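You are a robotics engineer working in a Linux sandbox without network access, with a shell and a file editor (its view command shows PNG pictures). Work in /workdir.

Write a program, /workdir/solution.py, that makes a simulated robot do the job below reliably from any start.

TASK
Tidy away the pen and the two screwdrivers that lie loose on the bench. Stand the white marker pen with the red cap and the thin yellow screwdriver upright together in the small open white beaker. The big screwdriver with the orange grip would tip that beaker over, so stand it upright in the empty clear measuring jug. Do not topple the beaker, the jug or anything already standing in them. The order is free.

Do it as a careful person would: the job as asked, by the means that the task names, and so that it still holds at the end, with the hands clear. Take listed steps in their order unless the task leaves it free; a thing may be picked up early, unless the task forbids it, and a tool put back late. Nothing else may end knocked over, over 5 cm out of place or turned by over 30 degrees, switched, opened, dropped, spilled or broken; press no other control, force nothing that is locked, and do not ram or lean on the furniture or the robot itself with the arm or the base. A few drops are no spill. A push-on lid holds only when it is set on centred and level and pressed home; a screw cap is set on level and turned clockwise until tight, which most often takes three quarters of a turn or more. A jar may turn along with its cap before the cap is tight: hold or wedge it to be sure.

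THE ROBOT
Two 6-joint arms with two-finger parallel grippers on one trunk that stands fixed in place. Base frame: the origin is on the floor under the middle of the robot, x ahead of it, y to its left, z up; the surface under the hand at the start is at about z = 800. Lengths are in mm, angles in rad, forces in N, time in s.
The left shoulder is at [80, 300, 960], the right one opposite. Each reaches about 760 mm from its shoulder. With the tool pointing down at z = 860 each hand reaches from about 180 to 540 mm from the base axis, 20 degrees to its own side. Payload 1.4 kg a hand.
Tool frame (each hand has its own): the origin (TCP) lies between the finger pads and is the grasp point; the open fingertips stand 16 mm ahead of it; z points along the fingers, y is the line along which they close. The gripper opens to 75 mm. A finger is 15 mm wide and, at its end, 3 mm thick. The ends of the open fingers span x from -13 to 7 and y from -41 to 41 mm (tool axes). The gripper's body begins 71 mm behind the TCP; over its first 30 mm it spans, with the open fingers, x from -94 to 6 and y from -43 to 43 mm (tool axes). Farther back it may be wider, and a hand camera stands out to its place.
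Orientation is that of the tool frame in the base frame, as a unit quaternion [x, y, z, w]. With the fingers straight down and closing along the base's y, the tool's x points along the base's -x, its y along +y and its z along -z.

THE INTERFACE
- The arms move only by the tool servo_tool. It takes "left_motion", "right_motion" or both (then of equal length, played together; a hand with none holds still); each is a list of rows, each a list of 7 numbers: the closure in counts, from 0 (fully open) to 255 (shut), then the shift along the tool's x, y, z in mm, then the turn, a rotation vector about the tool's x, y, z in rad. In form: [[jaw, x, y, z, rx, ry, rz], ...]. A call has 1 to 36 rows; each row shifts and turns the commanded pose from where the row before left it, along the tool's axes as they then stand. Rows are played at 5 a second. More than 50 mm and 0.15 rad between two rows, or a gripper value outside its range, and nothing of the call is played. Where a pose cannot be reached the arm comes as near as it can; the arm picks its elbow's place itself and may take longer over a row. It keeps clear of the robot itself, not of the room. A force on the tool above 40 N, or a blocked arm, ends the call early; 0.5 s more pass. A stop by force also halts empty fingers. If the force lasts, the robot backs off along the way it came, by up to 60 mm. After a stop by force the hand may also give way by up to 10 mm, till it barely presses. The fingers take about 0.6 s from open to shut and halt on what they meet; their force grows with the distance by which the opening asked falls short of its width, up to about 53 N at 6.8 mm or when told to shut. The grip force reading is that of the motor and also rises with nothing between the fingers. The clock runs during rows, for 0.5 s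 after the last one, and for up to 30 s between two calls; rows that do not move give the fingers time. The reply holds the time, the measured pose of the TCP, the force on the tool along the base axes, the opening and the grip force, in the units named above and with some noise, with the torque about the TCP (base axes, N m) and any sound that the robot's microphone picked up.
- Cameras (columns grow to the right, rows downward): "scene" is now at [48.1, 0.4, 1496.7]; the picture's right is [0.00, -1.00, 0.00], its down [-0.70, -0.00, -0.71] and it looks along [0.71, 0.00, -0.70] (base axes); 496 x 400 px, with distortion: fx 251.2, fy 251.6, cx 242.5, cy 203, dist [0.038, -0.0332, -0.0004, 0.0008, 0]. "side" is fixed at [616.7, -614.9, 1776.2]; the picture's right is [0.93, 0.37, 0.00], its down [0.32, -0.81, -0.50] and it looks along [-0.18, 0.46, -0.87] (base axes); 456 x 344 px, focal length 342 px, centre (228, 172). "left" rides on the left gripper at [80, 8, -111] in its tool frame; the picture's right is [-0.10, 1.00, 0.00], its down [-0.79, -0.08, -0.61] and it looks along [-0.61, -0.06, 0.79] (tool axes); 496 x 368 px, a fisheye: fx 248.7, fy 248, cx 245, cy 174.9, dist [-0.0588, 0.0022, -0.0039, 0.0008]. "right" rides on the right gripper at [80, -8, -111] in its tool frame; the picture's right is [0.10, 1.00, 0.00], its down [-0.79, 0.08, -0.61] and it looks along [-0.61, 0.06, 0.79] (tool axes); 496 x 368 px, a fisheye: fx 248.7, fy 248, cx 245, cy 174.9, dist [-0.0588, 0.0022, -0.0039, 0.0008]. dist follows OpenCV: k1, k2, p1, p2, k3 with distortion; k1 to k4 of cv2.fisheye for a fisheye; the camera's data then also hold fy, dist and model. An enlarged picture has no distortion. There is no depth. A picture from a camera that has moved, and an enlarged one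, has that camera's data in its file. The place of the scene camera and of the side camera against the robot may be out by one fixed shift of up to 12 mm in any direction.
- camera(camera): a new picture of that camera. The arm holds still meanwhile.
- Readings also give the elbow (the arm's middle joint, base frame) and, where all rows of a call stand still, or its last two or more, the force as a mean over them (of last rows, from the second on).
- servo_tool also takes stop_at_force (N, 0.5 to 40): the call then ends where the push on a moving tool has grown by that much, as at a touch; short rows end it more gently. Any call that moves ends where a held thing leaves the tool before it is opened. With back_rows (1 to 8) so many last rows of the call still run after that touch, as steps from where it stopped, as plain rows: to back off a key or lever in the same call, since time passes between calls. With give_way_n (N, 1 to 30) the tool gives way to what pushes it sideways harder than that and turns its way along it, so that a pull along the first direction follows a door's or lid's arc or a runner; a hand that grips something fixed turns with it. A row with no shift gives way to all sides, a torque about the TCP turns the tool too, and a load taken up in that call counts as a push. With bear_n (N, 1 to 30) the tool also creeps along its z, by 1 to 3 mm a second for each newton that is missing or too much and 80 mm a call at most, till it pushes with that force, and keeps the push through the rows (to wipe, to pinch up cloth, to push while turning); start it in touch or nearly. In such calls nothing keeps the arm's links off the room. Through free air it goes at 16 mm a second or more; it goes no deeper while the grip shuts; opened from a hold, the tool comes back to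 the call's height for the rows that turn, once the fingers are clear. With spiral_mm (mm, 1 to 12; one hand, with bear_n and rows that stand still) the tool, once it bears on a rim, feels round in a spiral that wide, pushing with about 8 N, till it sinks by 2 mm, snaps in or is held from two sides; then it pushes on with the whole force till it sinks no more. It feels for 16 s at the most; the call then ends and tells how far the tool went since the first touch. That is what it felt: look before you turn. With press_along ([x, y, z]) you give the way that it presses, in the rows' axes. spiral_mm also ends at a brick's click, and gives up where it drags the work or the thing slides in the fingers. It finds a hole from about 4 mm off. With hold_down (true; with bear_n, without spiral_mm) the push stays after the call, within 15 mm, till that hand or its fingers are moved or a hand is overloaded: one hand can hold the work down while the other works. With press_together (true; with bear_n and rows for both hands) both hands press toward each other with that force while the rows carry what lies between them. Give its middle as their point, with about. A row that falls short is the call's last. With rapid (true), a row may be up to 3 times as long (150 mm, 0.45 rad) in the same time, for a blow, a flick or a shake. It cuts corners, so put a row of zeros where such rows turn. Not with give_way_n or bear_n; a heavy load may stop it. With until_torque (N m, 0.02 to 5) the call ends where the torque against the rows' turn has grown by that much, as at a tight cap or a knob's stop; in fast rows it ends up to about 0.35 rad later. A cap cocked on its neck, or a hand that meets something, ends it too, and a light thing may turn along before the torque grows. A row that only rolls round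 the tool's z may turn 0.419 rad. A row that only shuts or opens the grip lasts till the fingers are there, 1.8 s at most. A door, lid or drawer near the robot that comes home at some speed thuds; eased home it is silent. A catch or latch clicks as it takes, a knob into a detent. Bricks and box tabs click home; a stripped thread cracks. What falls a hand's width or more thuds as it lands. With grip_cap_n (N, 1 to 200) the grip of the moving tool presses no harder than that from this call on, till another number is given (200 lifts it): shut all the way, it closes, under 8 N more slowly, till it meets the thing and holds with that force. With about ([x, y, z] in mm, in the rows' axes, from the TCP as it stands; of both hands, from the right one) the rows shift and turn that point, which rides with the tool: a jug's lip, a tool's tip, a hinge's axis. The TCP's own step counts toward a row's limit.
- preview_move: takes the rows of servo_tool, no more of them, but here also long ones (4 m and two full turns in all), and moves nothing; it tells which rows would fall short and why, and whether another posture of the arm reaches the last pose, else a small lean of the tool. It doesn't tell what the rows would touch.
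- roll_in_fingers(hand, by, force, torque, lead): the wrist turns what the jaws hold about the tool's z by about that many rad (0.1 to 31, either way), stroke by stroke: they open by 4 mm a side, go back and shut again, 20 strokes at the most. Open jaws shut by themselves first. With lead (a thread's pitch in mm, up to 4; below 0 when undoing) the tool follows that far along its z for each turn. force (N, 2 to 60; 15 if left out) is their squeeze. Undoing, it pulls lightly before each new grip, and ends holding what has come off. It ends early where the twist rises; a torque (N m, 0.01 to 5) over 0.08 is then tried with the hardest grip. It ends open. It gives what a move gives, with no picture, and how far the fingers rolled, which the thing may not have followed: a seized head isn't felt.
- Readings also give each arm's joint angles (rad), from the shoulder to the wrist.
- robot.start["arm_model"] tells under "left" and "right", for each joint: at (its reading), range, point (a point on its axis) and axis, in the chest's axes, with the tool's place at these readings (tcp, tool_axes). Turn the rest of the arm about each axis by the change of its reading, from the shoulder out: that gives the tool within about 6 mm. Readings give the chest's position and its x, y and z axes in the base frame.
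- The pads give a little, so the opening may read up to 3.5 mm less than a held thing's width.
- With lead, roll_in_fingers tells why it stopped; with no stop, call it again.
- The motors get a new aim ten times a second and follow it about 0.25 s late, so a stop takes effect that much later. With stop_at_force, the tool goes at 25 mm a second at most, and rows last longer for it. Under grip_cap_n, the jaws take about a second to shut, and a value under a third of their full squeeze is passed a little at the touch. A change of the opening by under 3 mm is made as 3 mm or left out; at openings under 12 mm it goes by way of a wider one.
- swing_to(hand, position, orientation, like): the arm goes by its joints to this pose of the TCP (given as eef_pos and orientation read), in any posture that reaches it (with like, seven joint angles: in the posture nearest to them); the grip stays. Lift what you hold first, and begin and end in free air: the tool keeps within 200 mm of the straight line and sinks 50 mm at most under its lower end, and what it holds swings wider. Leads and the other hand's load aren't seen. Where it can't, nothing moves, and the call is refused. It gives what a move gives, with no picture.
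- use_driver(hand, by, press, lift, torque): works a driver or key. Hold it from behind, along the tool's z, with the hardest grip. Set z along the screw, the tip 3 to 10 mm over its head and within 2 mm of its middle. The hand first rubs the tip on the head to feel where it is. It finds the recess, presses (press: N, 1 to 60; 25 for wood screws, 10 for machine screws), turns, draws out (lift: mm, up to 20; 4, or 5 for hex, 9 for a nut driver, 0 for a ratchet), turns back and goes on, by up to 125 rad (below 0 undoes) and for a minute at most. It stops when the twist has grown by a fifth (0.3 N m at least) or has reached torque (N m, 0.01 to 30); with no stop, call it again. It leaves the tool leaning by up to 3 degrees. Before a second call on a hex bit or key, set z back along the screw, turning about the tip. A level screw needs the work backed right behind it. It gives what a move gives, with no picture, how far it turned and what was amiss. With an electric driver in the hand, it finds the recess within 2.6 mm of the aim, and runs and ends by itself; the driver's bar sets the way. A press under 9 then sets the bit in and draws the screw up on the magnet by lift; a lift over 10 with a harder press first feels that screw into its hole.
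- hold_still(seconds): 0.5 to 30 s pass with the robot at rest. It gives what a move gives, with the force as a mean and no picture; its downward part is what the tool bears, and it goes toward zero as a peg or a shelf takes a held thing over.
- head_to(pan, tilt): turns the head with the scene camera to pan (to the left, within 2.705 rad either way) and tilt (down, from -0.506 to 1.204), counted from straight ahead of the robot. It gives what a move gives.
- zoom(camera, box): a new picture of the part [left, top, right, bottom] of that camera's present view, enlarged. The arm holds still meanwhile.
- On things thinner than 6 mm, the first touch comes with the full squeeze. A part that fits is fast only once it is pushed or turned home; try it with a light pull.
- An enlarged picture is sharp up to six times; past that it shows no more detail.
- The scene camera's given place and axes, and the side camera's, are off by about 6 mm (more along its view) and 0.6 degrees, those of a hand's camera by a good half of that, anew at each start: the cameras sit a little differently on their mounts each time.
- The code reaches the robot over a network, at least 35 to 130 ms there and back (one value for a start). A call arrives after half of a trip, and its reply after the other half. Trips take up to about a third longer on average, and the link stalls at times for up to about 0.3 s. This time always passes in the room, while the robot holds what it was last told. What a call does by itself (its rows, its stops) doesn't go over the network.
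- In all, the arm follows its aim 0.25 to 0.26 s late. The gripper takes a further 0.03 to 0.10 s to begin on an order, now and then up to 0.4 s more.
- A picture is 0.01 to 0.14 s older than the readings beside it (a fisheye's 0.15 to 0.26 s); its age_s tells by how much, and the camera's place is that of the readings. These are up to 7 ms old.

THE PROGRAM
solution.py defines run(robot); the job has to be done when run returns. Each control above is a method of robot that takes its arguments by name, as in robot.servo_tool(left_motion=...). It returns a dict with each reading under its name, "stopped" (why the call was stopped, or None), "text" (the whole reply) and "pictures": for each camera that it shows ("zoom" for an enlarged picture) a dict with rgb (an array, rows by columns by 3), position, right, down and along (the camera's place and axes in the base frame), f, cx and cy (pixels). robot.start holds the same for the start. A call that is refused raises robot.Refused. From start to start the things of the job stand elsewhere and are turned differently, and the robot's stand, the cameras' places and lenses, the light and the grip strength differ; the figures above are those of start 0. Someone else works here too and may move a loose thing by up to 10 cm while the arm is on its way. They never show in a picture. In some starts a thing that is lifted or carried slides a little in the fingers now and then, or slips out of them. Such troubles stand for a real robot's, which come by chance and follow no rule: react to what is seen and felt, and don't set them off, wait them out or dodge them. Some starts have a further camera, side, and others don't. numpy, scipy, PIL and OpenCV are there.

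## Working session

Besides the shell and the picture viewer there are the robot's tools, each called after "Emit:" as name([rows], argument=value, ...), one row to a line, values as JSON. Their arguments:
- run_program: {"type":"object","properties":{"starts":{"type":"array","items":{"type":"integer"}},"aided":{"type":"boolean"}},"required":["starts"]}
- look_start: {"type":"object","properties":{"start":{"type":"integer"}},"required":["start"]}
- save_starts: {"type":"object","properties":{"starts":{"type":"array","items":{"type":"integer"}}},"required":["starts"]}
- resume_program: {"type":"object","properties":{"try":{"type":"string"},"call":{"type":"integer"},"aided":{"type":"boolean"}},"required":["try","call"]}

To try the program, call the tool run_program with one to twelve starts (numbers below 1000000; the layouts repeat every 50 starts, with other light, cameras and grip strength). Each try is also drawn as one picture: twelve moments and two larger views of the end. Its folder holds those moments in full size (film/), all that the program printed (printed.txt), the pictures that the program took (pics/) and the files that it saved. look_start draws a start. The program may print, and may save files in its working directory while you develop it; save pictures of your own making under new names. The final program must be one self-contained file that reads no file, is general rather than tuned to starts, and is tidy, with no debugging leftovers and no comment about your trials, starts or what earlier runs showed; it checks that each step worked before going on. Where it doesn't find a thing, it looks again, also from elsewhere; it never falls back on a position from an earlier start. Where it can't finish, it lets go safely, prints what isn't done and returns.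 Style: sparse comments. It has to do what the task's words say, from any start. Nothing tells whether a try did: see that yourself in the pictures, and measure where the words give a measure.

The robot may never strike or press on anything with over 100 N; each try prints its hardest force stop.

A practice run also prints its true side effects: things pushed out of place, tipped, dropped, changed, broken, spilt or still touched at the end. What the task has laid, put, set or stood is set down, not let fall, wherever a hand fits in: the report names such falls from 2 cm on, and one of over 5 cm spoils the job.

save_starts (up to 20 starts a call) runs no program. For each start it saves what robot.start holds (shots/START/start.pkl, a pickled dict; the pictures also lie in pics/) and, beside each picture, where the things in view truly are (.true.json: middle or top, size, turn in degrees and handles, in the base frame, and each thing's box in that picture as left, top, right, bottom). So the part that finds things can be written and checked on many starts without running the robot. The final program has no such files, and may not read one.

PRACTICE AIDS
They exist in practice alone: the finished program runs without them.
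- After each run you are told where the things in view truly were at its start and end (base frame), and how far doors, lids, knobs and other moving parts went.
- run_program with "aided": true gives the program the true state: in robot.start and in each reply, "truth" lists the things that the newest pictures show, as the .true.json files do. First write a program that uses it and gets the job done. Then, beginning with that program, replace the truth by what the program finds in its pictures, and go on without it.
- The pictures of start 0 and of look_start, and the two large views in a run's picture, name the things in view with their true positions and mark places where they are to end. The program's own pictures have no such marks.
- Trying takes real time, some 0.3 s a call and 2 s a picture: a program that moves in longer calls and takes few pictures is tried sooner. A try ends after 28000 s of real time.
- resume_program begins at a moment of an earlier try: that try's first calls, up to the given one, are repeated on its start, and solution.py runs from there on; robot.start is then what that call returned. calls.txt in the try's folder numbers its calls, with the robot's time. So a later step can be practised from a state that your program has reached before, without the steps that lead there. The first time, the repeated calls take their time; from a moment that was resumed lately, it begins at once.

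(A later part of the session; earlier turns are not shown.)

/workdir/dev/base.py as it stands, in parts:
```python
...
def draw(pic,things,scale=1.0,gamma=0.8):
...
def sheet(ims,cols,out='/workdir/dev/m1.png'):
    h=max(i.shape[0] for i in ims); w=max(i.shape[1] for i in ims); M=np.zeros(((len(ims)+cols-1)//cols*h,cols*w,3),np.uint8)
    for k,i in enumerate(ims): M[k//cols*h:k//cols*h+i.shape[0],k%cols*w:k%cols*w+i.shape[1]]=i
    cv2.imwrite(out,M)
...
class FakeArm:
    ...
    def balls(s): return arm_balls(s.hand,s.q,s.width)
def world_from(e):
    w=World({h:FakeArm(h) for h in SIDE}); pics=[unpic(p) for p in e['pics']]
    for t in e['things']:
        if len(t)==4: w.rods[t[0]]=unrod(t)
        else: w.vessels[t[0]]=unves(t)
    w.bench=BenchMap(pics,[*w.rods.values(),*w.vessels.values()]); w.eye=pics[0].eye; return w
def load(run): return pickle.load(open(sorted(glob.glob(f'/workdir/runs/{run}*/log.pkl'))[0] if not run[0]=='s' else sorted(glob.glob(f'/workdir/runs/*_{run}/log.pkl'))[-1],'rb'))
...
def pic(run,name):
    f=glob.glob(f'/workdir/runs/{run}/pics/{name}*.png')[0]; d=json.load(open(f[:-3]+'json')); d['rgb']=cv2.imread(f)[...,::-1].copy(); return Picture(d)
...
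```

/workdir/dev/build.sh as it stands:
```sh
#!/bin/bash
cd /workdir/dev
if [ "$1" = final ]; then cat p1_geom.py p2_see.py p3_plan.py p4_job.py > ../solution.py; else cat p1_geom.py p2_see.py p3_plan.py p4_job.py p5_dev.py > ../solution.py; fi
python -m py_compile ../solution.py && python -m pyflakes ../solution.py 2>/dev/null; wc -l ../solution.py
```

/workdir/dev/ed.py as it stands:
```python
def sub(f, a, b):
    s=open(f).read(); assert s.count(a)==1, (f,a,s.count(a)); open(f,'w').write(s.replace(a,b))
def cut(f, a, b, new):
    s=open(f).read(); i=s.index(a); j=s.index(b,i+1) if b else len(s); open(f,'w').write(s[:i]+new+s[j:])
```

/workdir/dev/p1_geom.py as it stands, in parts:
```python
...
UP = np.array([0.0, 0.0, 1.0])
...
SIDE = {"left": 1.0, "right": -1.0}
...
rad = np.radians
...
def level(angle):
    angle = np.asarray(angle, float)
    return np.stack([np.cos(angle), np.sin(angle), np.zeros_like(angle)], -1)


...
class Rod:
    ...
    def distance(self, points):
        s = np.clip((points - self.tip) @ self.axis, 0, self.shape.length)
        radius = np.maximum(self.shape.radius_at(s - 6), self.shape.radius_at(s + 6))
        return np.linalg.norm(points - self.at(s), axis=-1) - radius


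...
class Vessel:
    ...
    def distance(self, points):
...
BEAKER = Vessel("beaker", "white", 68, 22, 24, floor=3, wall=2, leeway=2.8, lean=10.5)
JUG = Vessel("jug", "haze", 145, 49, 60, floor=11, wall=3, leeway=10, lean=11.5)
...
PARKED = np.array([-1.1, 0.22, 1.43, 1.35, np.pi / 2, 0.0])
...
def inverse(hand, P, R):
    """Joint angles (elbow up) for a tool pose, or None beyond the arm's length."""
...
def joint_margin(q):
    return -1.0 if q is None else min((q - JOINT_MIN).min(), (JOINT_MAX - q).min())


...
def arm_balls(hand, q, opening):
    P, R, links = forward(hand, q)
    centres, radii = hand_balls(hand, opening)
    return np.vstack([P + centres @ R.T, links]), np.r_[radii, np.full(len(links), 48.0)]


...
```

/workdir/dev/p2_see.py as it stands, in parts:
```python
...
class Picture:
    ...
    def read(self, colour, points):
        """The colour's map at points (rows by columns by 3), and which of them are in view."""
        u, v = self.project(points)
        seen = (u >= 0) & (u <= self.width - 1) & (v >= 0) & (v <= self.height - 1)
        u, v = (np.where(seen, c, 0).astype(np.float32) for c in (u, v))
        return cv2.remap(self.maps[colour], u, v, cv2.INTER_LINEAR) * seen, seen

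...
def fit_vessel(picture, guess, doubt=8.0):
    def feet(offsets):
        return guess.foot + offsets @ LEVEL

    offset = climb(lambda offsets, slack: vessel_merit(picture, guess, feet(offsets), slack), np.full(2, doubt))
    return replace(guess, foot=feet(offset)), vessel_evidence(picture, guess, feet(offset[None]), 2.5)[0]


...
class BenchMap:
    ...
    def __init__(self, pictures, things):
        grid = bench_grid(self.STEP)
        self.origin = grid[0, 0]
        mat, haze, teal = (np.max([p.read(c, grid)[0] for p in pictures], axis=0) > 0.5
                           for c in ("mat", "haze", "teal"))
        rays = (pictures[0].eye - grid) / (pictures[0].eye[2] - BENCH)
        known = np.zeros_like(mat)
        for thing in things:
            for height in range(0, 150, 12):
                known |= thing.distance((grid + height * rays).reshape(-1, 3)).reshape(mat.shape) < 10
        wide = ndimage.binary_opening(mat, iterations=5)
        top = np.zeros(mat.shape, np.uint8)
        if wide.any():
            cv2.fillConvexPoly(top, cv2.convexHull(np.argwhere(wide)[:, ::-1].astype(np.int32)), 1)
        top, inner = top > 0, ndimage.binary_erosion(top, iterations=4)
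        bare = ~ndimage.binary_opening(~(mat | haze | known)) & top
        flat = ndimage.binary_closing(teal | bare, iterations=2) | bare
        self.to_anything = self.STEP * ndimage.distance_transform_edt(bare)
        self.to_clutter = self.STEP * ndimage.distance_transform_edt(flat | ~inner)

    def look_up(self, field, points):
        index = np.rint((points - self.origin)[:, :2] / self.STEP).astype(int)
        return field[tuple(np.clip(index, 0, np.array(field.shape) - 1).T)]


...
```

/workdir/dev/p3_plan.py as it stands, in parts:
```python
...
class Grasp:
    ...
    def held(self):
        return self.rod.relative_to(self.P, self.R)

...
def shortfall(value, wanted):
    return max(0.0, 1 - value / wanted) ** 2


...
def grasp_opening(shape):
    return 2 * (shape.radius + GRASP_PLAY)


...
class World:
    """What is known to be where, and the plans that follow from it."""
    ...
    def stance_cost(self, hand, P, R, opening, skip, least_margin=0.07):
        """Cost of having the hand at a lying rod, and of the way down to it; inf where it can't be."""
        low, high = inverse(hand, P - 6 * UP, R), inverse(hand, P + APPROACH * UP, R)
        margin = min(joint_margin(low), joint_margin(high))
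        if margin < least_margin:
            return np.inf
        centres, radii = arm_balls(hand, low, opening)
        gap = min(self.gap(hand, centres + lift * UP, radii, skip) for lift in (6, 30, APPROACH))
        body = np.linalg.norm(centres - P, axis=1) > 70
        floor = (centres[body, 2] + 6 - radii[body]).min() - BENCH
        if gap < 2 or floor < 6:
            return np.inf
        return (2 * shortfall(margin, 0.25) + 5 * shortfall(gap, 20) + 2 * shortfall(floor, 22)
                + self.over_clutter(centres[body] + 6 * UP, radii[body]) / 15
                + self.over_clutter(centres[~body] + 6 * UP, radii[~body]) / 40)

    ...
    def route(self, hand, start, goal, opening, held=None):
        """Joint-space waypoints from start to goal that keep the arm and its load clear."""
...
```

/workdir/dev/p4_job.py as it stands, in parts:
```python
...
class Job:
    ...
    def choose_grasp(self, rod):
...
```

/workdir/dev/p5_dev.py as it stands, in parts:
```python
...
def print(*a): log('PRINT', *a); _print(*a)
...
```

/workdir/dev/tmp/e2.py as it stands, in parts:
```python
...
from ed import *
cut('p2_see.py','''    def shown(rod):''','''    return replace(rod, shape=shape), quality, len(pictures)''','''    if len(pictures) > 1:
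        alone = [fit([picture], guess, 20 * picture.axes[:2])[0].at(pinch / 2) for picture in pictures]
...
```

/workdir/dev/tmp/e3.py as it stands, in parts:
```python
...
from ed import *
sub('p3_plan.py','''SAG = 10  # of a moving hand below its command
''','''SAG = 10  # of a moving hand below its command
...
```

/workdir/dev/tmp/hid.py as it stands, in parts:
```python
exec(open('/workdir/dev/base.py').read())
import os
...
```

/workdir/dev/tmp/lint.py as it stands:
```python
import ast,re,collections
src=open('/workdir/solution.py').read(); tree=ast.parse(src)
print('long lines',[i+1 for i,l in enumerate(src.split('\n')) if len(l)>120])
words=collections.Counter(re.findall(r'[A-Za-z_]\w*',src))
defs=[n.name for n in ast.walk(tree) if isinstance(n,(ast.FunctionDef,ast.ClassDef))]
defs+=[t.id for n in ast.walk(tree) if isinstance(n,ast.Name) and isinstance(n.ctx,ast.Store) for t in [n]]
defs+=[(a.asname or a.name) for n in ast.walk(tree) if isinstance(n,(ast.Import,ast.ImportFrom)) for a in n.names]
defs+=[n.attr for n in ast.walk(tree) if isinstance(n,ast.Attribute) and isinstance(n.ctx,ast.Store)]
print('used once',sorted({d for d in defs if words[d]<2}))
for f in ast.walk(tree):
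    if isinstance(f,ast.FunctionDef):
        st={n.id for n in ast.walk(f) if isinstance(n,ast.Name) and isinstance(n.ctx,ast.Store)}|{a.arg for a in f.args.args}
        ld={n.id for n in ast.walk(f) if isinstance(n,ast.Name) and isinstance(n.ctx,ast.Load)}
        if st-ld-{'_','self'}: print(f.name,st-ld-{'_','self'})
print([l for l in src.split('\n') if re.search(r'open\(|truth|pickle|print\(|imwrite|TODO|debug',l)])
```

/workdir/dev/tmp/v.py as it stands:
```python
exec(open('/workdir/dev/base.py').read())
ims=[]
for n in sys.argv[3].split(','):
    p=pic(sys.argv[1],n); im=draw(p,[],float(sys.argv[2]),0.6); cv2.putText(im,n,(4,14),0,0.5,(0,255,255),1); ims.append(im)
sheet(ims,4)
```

View /workdir/dev/m1.png

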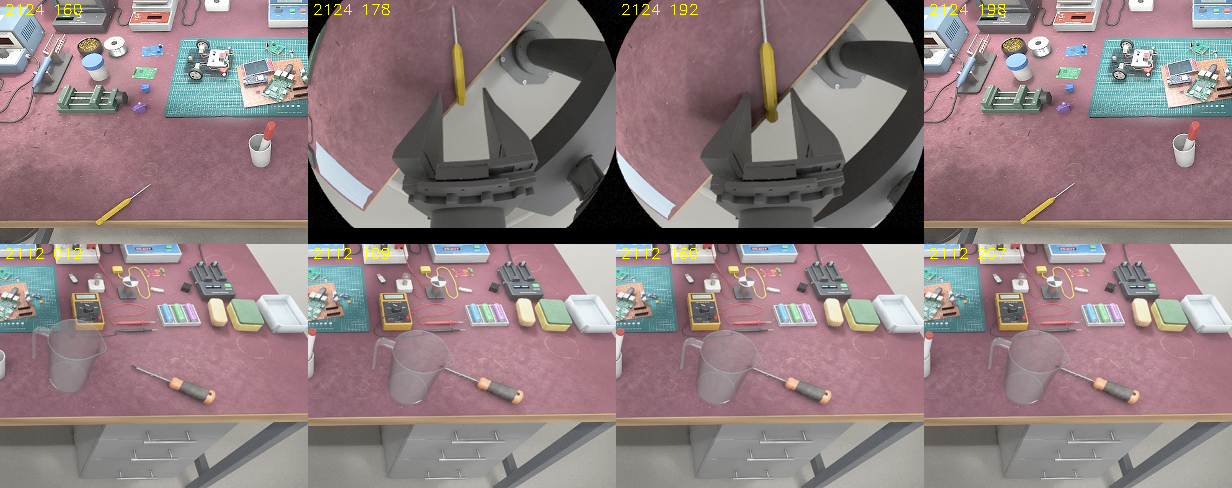

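```bash
cd /workdir/dev; python - <<'E'
exec(open('/workdir/dev/base.py').read())
for n in ('014','034','051'):
    p=pic('038_start2112',n)
    print(n,[(fit_vessel(p,replace(JUG,foot=np.array(f,float)),8)[0].foot.round(),round(float(fit_vessel(p,replace(JUG,foot=np.array(f,float)),8)[1]),2)) for f in ([518,-124,800],[482,-200,800])])
E
python - <<'E'
from ed import *
sub('p2_see.py','''        self.to_anything = self.STEP''','''        self.to_edge = self.STEP * ndimage.distance_transform_edt(top)
        self.to_anything = self.STEP''')
E
cat > tmp/edge.py <<'E'
exec(open('/workdir/dev/base.py').read())
from multiprocessing import Pool
fs={}
for f in sorted(glob.glob('/workdir/runs/0[1-3]*/log.pkl')):
    fs.setdefault(int(f.split('start')[1].split('/')[0])%50,[]).append(f)
def job(s):
    for f in fs[s][::-1]:
        try: L=pickle.load(open(f,'rb')); e=[e for e in L if e['tag']=='map'][0]; w=world_from(e)
        except Exception: continue
        if len(w.rods)==3 and len(w.vessels)==2: break
    else: return f'{s} no log'
    out=[]
    for rod in w.rods.values():
        if w.bench.look_up(w.bench.to_edge,rod.balls()[0]).min()>30: continue
        j=Job.__new__(Job); j.world=w; j.laid_anew=Counter()
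        try: g=j.choose_grasp(rod)
        except Setback: out.append(rod.shape.name+' NONE'); continue
        o=grasp_opening(rod.shape)/2
        tips=g.P+np.array([(0,-o,16),(0,o,16)])@g.R.T
        out.append(f"{rod.shape.name[:4]} s={g.held.pinch:.0f} edge {w.bench.look_up(w.bench.to_edge,tips).min():.0f} total {g.total:.1f} {'lay' if g.lay_at else 'direct'}")
    return f'{s} {out}' if out else ''
with Pool(8) as p:
    for r in p.map(job,sorted(fs)):
        if r: print(r)
E
nproc; timeout 560 python tmp/edge.py
```

```text
014 [(array([ 519., -121.,  800.]), 0.76), (array([ 476., -187.,  800.]), 0.04)]
034 [(array([ 520., -121.,  800.]), 0.75), (array([ 475., -187.,  800.]), 0.04)]
051 [(array([ 520., -121.,  800.]), 0.76), (array([ 475., -187.,  800.]), 0.04)]
2
1 ['big  s=57 edge 16 total 0.9 lay']
2 ['thin s=41 edge 40 total 0.9 lay', 'big  s=57 edge 12 total 0.6 lay']
3 ['thin s=88 edge 68 total 0.9 lay', 'big  s=172 edge 68 total 1.0 direct']
4 ['big  s=146 edge 104 total 0.5 lay']
5 ['thin s=41 edge 36 total 1.2 lay', 'big  s=57 edge 40 total 1.3 lay']
6 ['big  s=172 edge 40 total 1.2 direct']
7 ['thin s=41 edge 60 total 1.0 lay']
8 ['thin s=88 edge 100 total 0.7 lay']
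9 ['thin s=105 edge 100 total 0.5 direct']
10 ['thin s=105 edge 0 total 0.4 direct']
11 ['big  s=57 edge 68 total 0.4 lay']
12 ['thin s=41 edge 40 total 0.6 lay']
13 ['thin s=105 edge 16 total 0.3 direct']
14 ['thin s=105 edge 40 total 0.7 direct', 'big  s=172 edge 40 total 0.7 direct']
15 ['thin s=105 edge 80 total 1.0 direct', 'big  s=146 edge 140 total 2.7 lay']
16 ['thin s=105 edge 24 total 2.6 direct']
17 ['thin s=105 edge 60 total 0.8 direct']
18 ['big  s=172 edge 128 total 1.3 direct']
19 ['thin s=41 edge 48 total 0.7 lay']
20 ['big  s=172 edge 56 total 0.4 direct']
21 ['mark s=108 edge 88 total 1.4 direct', 'thin s=41 edge 28 total 0.7 lay']
24 ['thin s=105 edge 0 total 0.4 direct', 'big  s=172 edge 72 total 0.6 direct']
25 ['thin s=41 edge 8 total 0.8 lay']
26 ['thin s=41 edge 40 total 0.6 lay', 'big  s=172 edge 60 total 1.1 direct']
27 ['thin s=41 edge 28 total 1.1 lay']
28 ['thin s=105 edge 56 total 1.6 direct', 'big  s=172 edge 164 total 1.0 direct']
29 ['thin s=105 edge 20 total 0.4 direct']
31 ['big  s=57 edge 32 total 0.7 lay']
35 ['big  s=172 edge 156 total 1.6 direct']
40 ['thin s=105 edge 36 total 0.4 direct']
43 ['thin s=105 edge 0 total 0.4 direct']
45 ['thin s=41 edge 48 total 1.1 lay', 'big  s=146 edge 156 total 2.2 lay']
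48 ['big  s=172 edge 104 total 0.8 direct']
```

```bash
cd /workdir/dev; python - <<'E'
from ed import *
sub('p3_plan.py','''        return (2 * shortfall(margin, 0.25) + 5 * shortfall(gap, 20) + 2 * shortfall(floor, 22)
''','''        edge = self.bench.look_up(self.bench.to_edge, P + 16 * R[:, 2] + np.outer([-0.5, 0.5], opening * R[:, 1])).min()
        return (2 * shortfall(margin, 0.25) + 5 * shortfall(gap, 20) + 2 * shortfall(floor, 22) + 4 * shortfall(edge, 10)
''')
E
awk 'length>120{print FILENAME": "FNR": "length}' p3_plan.py; python tmp/v.py 038_start2112 0.62 051,058,062,066; ls /workdir/runs/038_start2112/film; awk '$4!="servo_tool"{printf "%s:%s:%s ", $1,$2,substr($4,1,1)}' /workdir/runs/038_start2112/calls.txt | cut -c100-420; timeout 500 python tmp/edge.py | grep -E "^(2|10|13|24|25|29|43) "
```

```text
p3_plan.py: 156: 121
00_0s.png
01_14s.png
02_44s.png
03_64s.png
04_87s.png
05_109s.png
06_149s.png
07_181s.png
08_228s.png
09_271s.png
10_342s.png
11_381s.png
:35.9:c 29:37.4:z 30:37.6:z 38:44.3:c 42:49.0:c 43:49.2:z 44:49.4:z 49:65.1:c 50:65.2:z 52:66.2:c 53:66.4:z 54:66.6:c 55:66.7:z 57:68.4:z 58:68.6:c 59:68.8:z 67:75.5:z 68:75.6:c 69:75.9:z 75:81.3:z 76:81.5:c 77:81.7:z 81:85.1:z 82:85.2:c 83:85.4:z 92:108.9:z 93:109.0:z 94:109.5:z 95:109.9:z 96:110.2:z 97:110.9:z 98:112.
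2 ['thin s=41 edge 40 total 0.9 lay', 'big  s=57 edge 12 total 0.6 lay']
10 ['thin s=105 edge 4 total 2.1 direct']
13 ['thin s=105 edge 16 total 0.3 direct']
24 ['thin s=41 edge 8 total 0.9 lay', 'big  s=172 edge 72 total 0.6 direct']
25 ['thin s=41 edge 8 total 1.0 lay']
29 ['thin s=105 edge 20 total 0.4 direct']
43 ['thin s=105 edge 4 total 2.8 direct']
```

View /workdir/dev/m1.png

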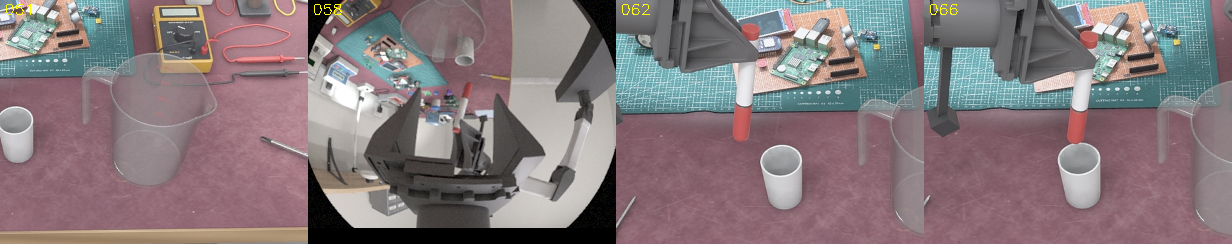

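```bash
cd /workdir/dev; python - <<'E'
exec(open('/workdir/dev/base.py').read())
R='038_start2112'
for n in ('051','058','062','063','066','067','077','079','087','088','093','094','109'):
    p=pic(R,n)
    fits=[fit_vessel(p,replace(JUG,foot=np.array(f,float)),8) for f in ([519,-121,800],[483,-197,800])]
    print(n,[(v.foot[:2].round().tolist(),round(float(q),2)) for v,q in fits], 'eye',p.eye.round())
ims=[]
for f in ('02_44s','03_64s','04_87s','05_109s'):
    im=cv2.imread(f'/workdir/runs/{R}/film/{f}.png')[60:260,260:520]; im=cv2.resize((255*(im/255.)**0.6).astype(np.uint8),None,fx=1.2,fy=1.2,interpolation=cv2.INTER_CUBIC)
    cv2.putText(im,f,(4,14),0,0.5,(0,255,255),1); ims.append(im)
for n in ('063','079','088','094'):
    im=draw(pic(R,n),[],0.62,0.6); cv2.putText(im,n,(4,14),0,0.5,(0,255,255),1); ims.append(im)
sheet(ims,4)
E
```

```text
051 [([520.0, -121.0], 0.75), ([475.0, -187.0], 0.04)] eye [  33.   -0. 1478.]
058 [([519.0, -122.0], 0.22), ([483.0, -185.0], 0.01)] eye [ 445. -258. 1093.]
062 [([519.0, -121.0], 0.35), ([483.0, -197.0], 0.0)] eye [  33.   -0. 1478.]
063 [([519.0, -122.0], 0.21), ([482.0, -177.0], 0.03)] eye [ 445. -257. 1093.]
066 [([519.0, -121.0], 0.39), ([483.0, -197.0], 0.0)] eye [  33.   -0. 1478.]
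067 [([519.0, -122.0], 0.23), ([482.0, -185.0], 0.02)] eye [ 445. -257. 1093.]
077 [([519.0, -121.0], 0.35), ([483.0, -197.0], 0.0)] eye [  33.   -0. 1478.]
079 [([518.0, -123.0], 0.22), ([482.0, -177.0], 0.03)] eye [ 445. -257. 1093.]
087 [([519.0, -121.0], 0.32), ([483.0, -197.0], 0.0)] eye [  33.   -0. 1478.]
088 [([519.0, -126.0], 0.2), ([478.0, -202.0], 0.01)] eye [ 446. -257. 1093.]
093 [([519.0, -121.0], 0.32), ([483.0, -197.0], 0.0)] eye [  33.   -0. 1478.]
094 [([519.0, -123.0], 0.17), ([490.0, -184.0], 0.02)] eye [ 446. -257. 1093.]
109 [([521.0, -132.0], 0.03), ([485.0, -198.0], 0.84)] eye [  33.   -0. 1478.]
```

View /workdir/dev/m1.png

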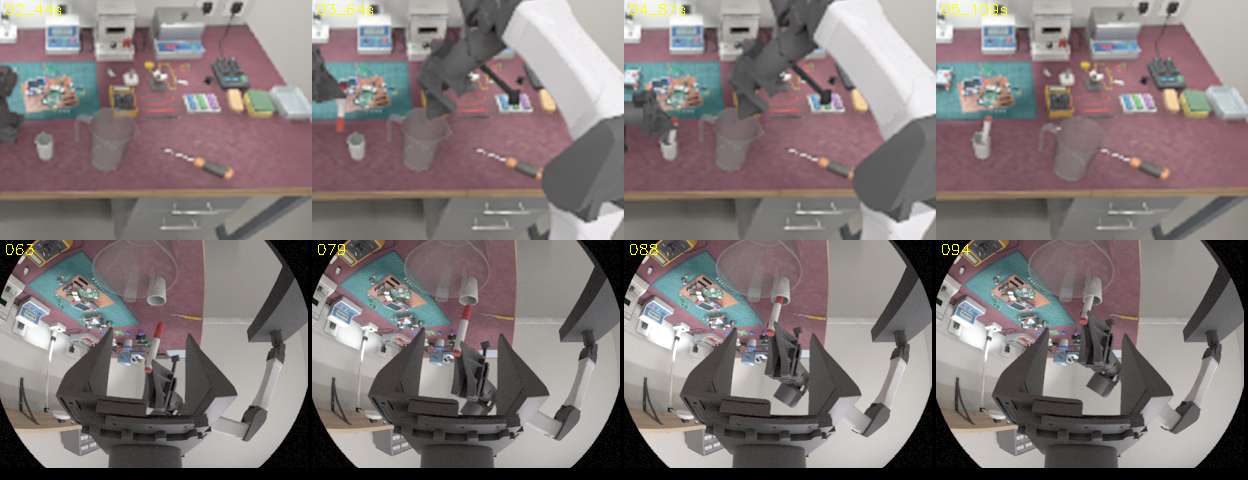

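```bash
cd /workdir/dev; python - <<'E'
from ed import *
sub('p3_plan.py','''        edge = self.bench.look_up(self.bench.to_edge, P + 16 * R[:, 2] + np.outer([-0.5, 0.5], opening * R[:, 1])).min()
        return (2 * shortfall(margin, 0.25) + 5 * shortfall(gap, 20) + 2 * shortfall(floor, 22) + 4 * shortfall(edge, 10)
''','''        fingertips = P + np.array([(0, side * opening / 2, 16) for side in (-1, 1)]) @ R.T
        return (2 * shortfall(margin, 0.25) + 5 * shortfall(gap, 20) + 2 * shortfall(floor, 22)
                + 4 * shortfall(self.bench.look_up(self.bench.to_edge, fingertips).min(), 12)
''')
E
sed -n 83,92p /workdir/runs/038_start2112/calls.txt | awk '{printf "%s:%s:%s ", $1,$2,$4}'; echo; python - <<'E'
exec(open('/workdir/dev/base.py').read())
p=pic('038_start2112','094')
A=np.array([[0.10,1.0,0.0],[-0.79,0.08,-0.61],[-0.61,0.06,0.79]])
U,_,V=np.linalg.svd(p.axes.T@A); R=U@V; P=p.eye-R@np.array([80,-8,-111.])
q=inverse('right',P,R); print('TCP',P,'q',q)
w=World({h:FakeArm(h) for h in SIDE}); d=level(rad(63))
jug=replace(JUG,foot=np.array([519.,-121,800]),handle=d); w.vessels={'jug':jug,'beaker':replace(BEAKER,foot=np.array([540.,52,800]))}
def gap(q):
    c,r=arm_balls('right',q,75); return (jug.distance(c)-r).min()
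print('gap at lookout',gap(q))
q1=inverse('right',P+85*UP,R); print('after rise',gap(q1), joint_margin(q1))
for start in (q,q1):
    stops=[start]+w.route('right',start,PARKED,75)
    print('least gap on the way',min(gap(x) for a,b in zip(stops,stops[1:]) for x in np.linspace(a,b,40)))
E
```

```text
83:85.4:zoom 84:86.6:servo_tool 85:87.4:servo_tool 86:88.2:servo_tool 87:89.9:servo_tool 88:92.8:servo_tool 89:100.4:servo_tool 90:101.9:servo_tool 91:108.8:servo_tool 92:108.9:zoom 
TCP [ 483.8 -132.4 1049.7] q [ 0.3  0.5  0.9  1.3  1.1 -0.8]
gap at lookout 84.9191908373015Traceback (most recent call last):
  File "<stdin>", line 11, in <module>
  File "<stdin>", line 9, in gap
  File "p1_geom", line 299, in arm_balls
  File "p1_geom", line 242, in forward
TypeError: 'NoneType' object is not subscriptable
```

```bash
cd /workdir/dev; python - <<'E'
exec(open('/workdir/dev/base.py').read())
p=pic('038_start2112','094')
A=np.array([[0.10,1.0,0.0],[-0.79,0.08,-0.61],[-0.61,0.06,0.79]])
U,_,V=np.linalg.svd(p.axes.T@A); R=U@V; P=p.eye-R@np.array([80,-8,-111.])
w=World({h:FakeArm(h) for h in SIDE}); d=level(rad(63))
jug=replace(JUG,foot=np.array([519.,-121,800]),handle=d); w.vessels={'jug':jug,'beaker':replace(BEAKER,foot=np.array([540.,52,800]))}
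def gap(q):
    c,r=arm_balls('right',q,75); return (jug.distance(c)-r).min()
for h in (0,20,40):
    q=inverse('right',P+h*UP,R)
    if joint_margin(q)<0: print(h,'beyond reach'); continue
    stops=[q]+w.route('right',q,PARKED,75)
    print('rise',h,'stops',len(stops),'least gap on the way',round(min(gap(x) for a,b in zip(stops,stops[1:]) for x in np.linspace(a,b,40))))
E
./build.sh final; python tmp/lint.py; timeout 500 python tmp/edge.py | grep -E "^(2|10|13|24|25|29|43) "
```

```text
rise 0 stops 2 least gap on the way 82
rise 20 stops 2 least gap on the way 101
40 beyond reach
1710 ../solution.py
long lines []
used once ['run']
['            print(f"Setback: {setback}.")', '        print(f"Not done: the {shape.name} is not seen standing in the {shape.goes_in}.")', '        print("Done: the pen and the thin screwdriver stand in the beaker, the big screwdriver in the jug.")']
2 ['thin s=41 edge 40 total 0.9 lay', 'big  s=57 edge 12 total 0.6 lay']
10 ['thin s=105 edge 4 total 2.5 direct']
13 ['thin s=105 edge 16 total 0.3 direct']
24 ['thin s=61 edge 20 total 1.2 lay', 'big  s=172 edge 72 total 0.6 direct']
25 ['thin s=61 edge 24 total 1.2 lay']
29 ['thin s=105 edge 20 total 0.4 direct']
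43 ['thin s=105 edge 4 total 3.1 direct']
```

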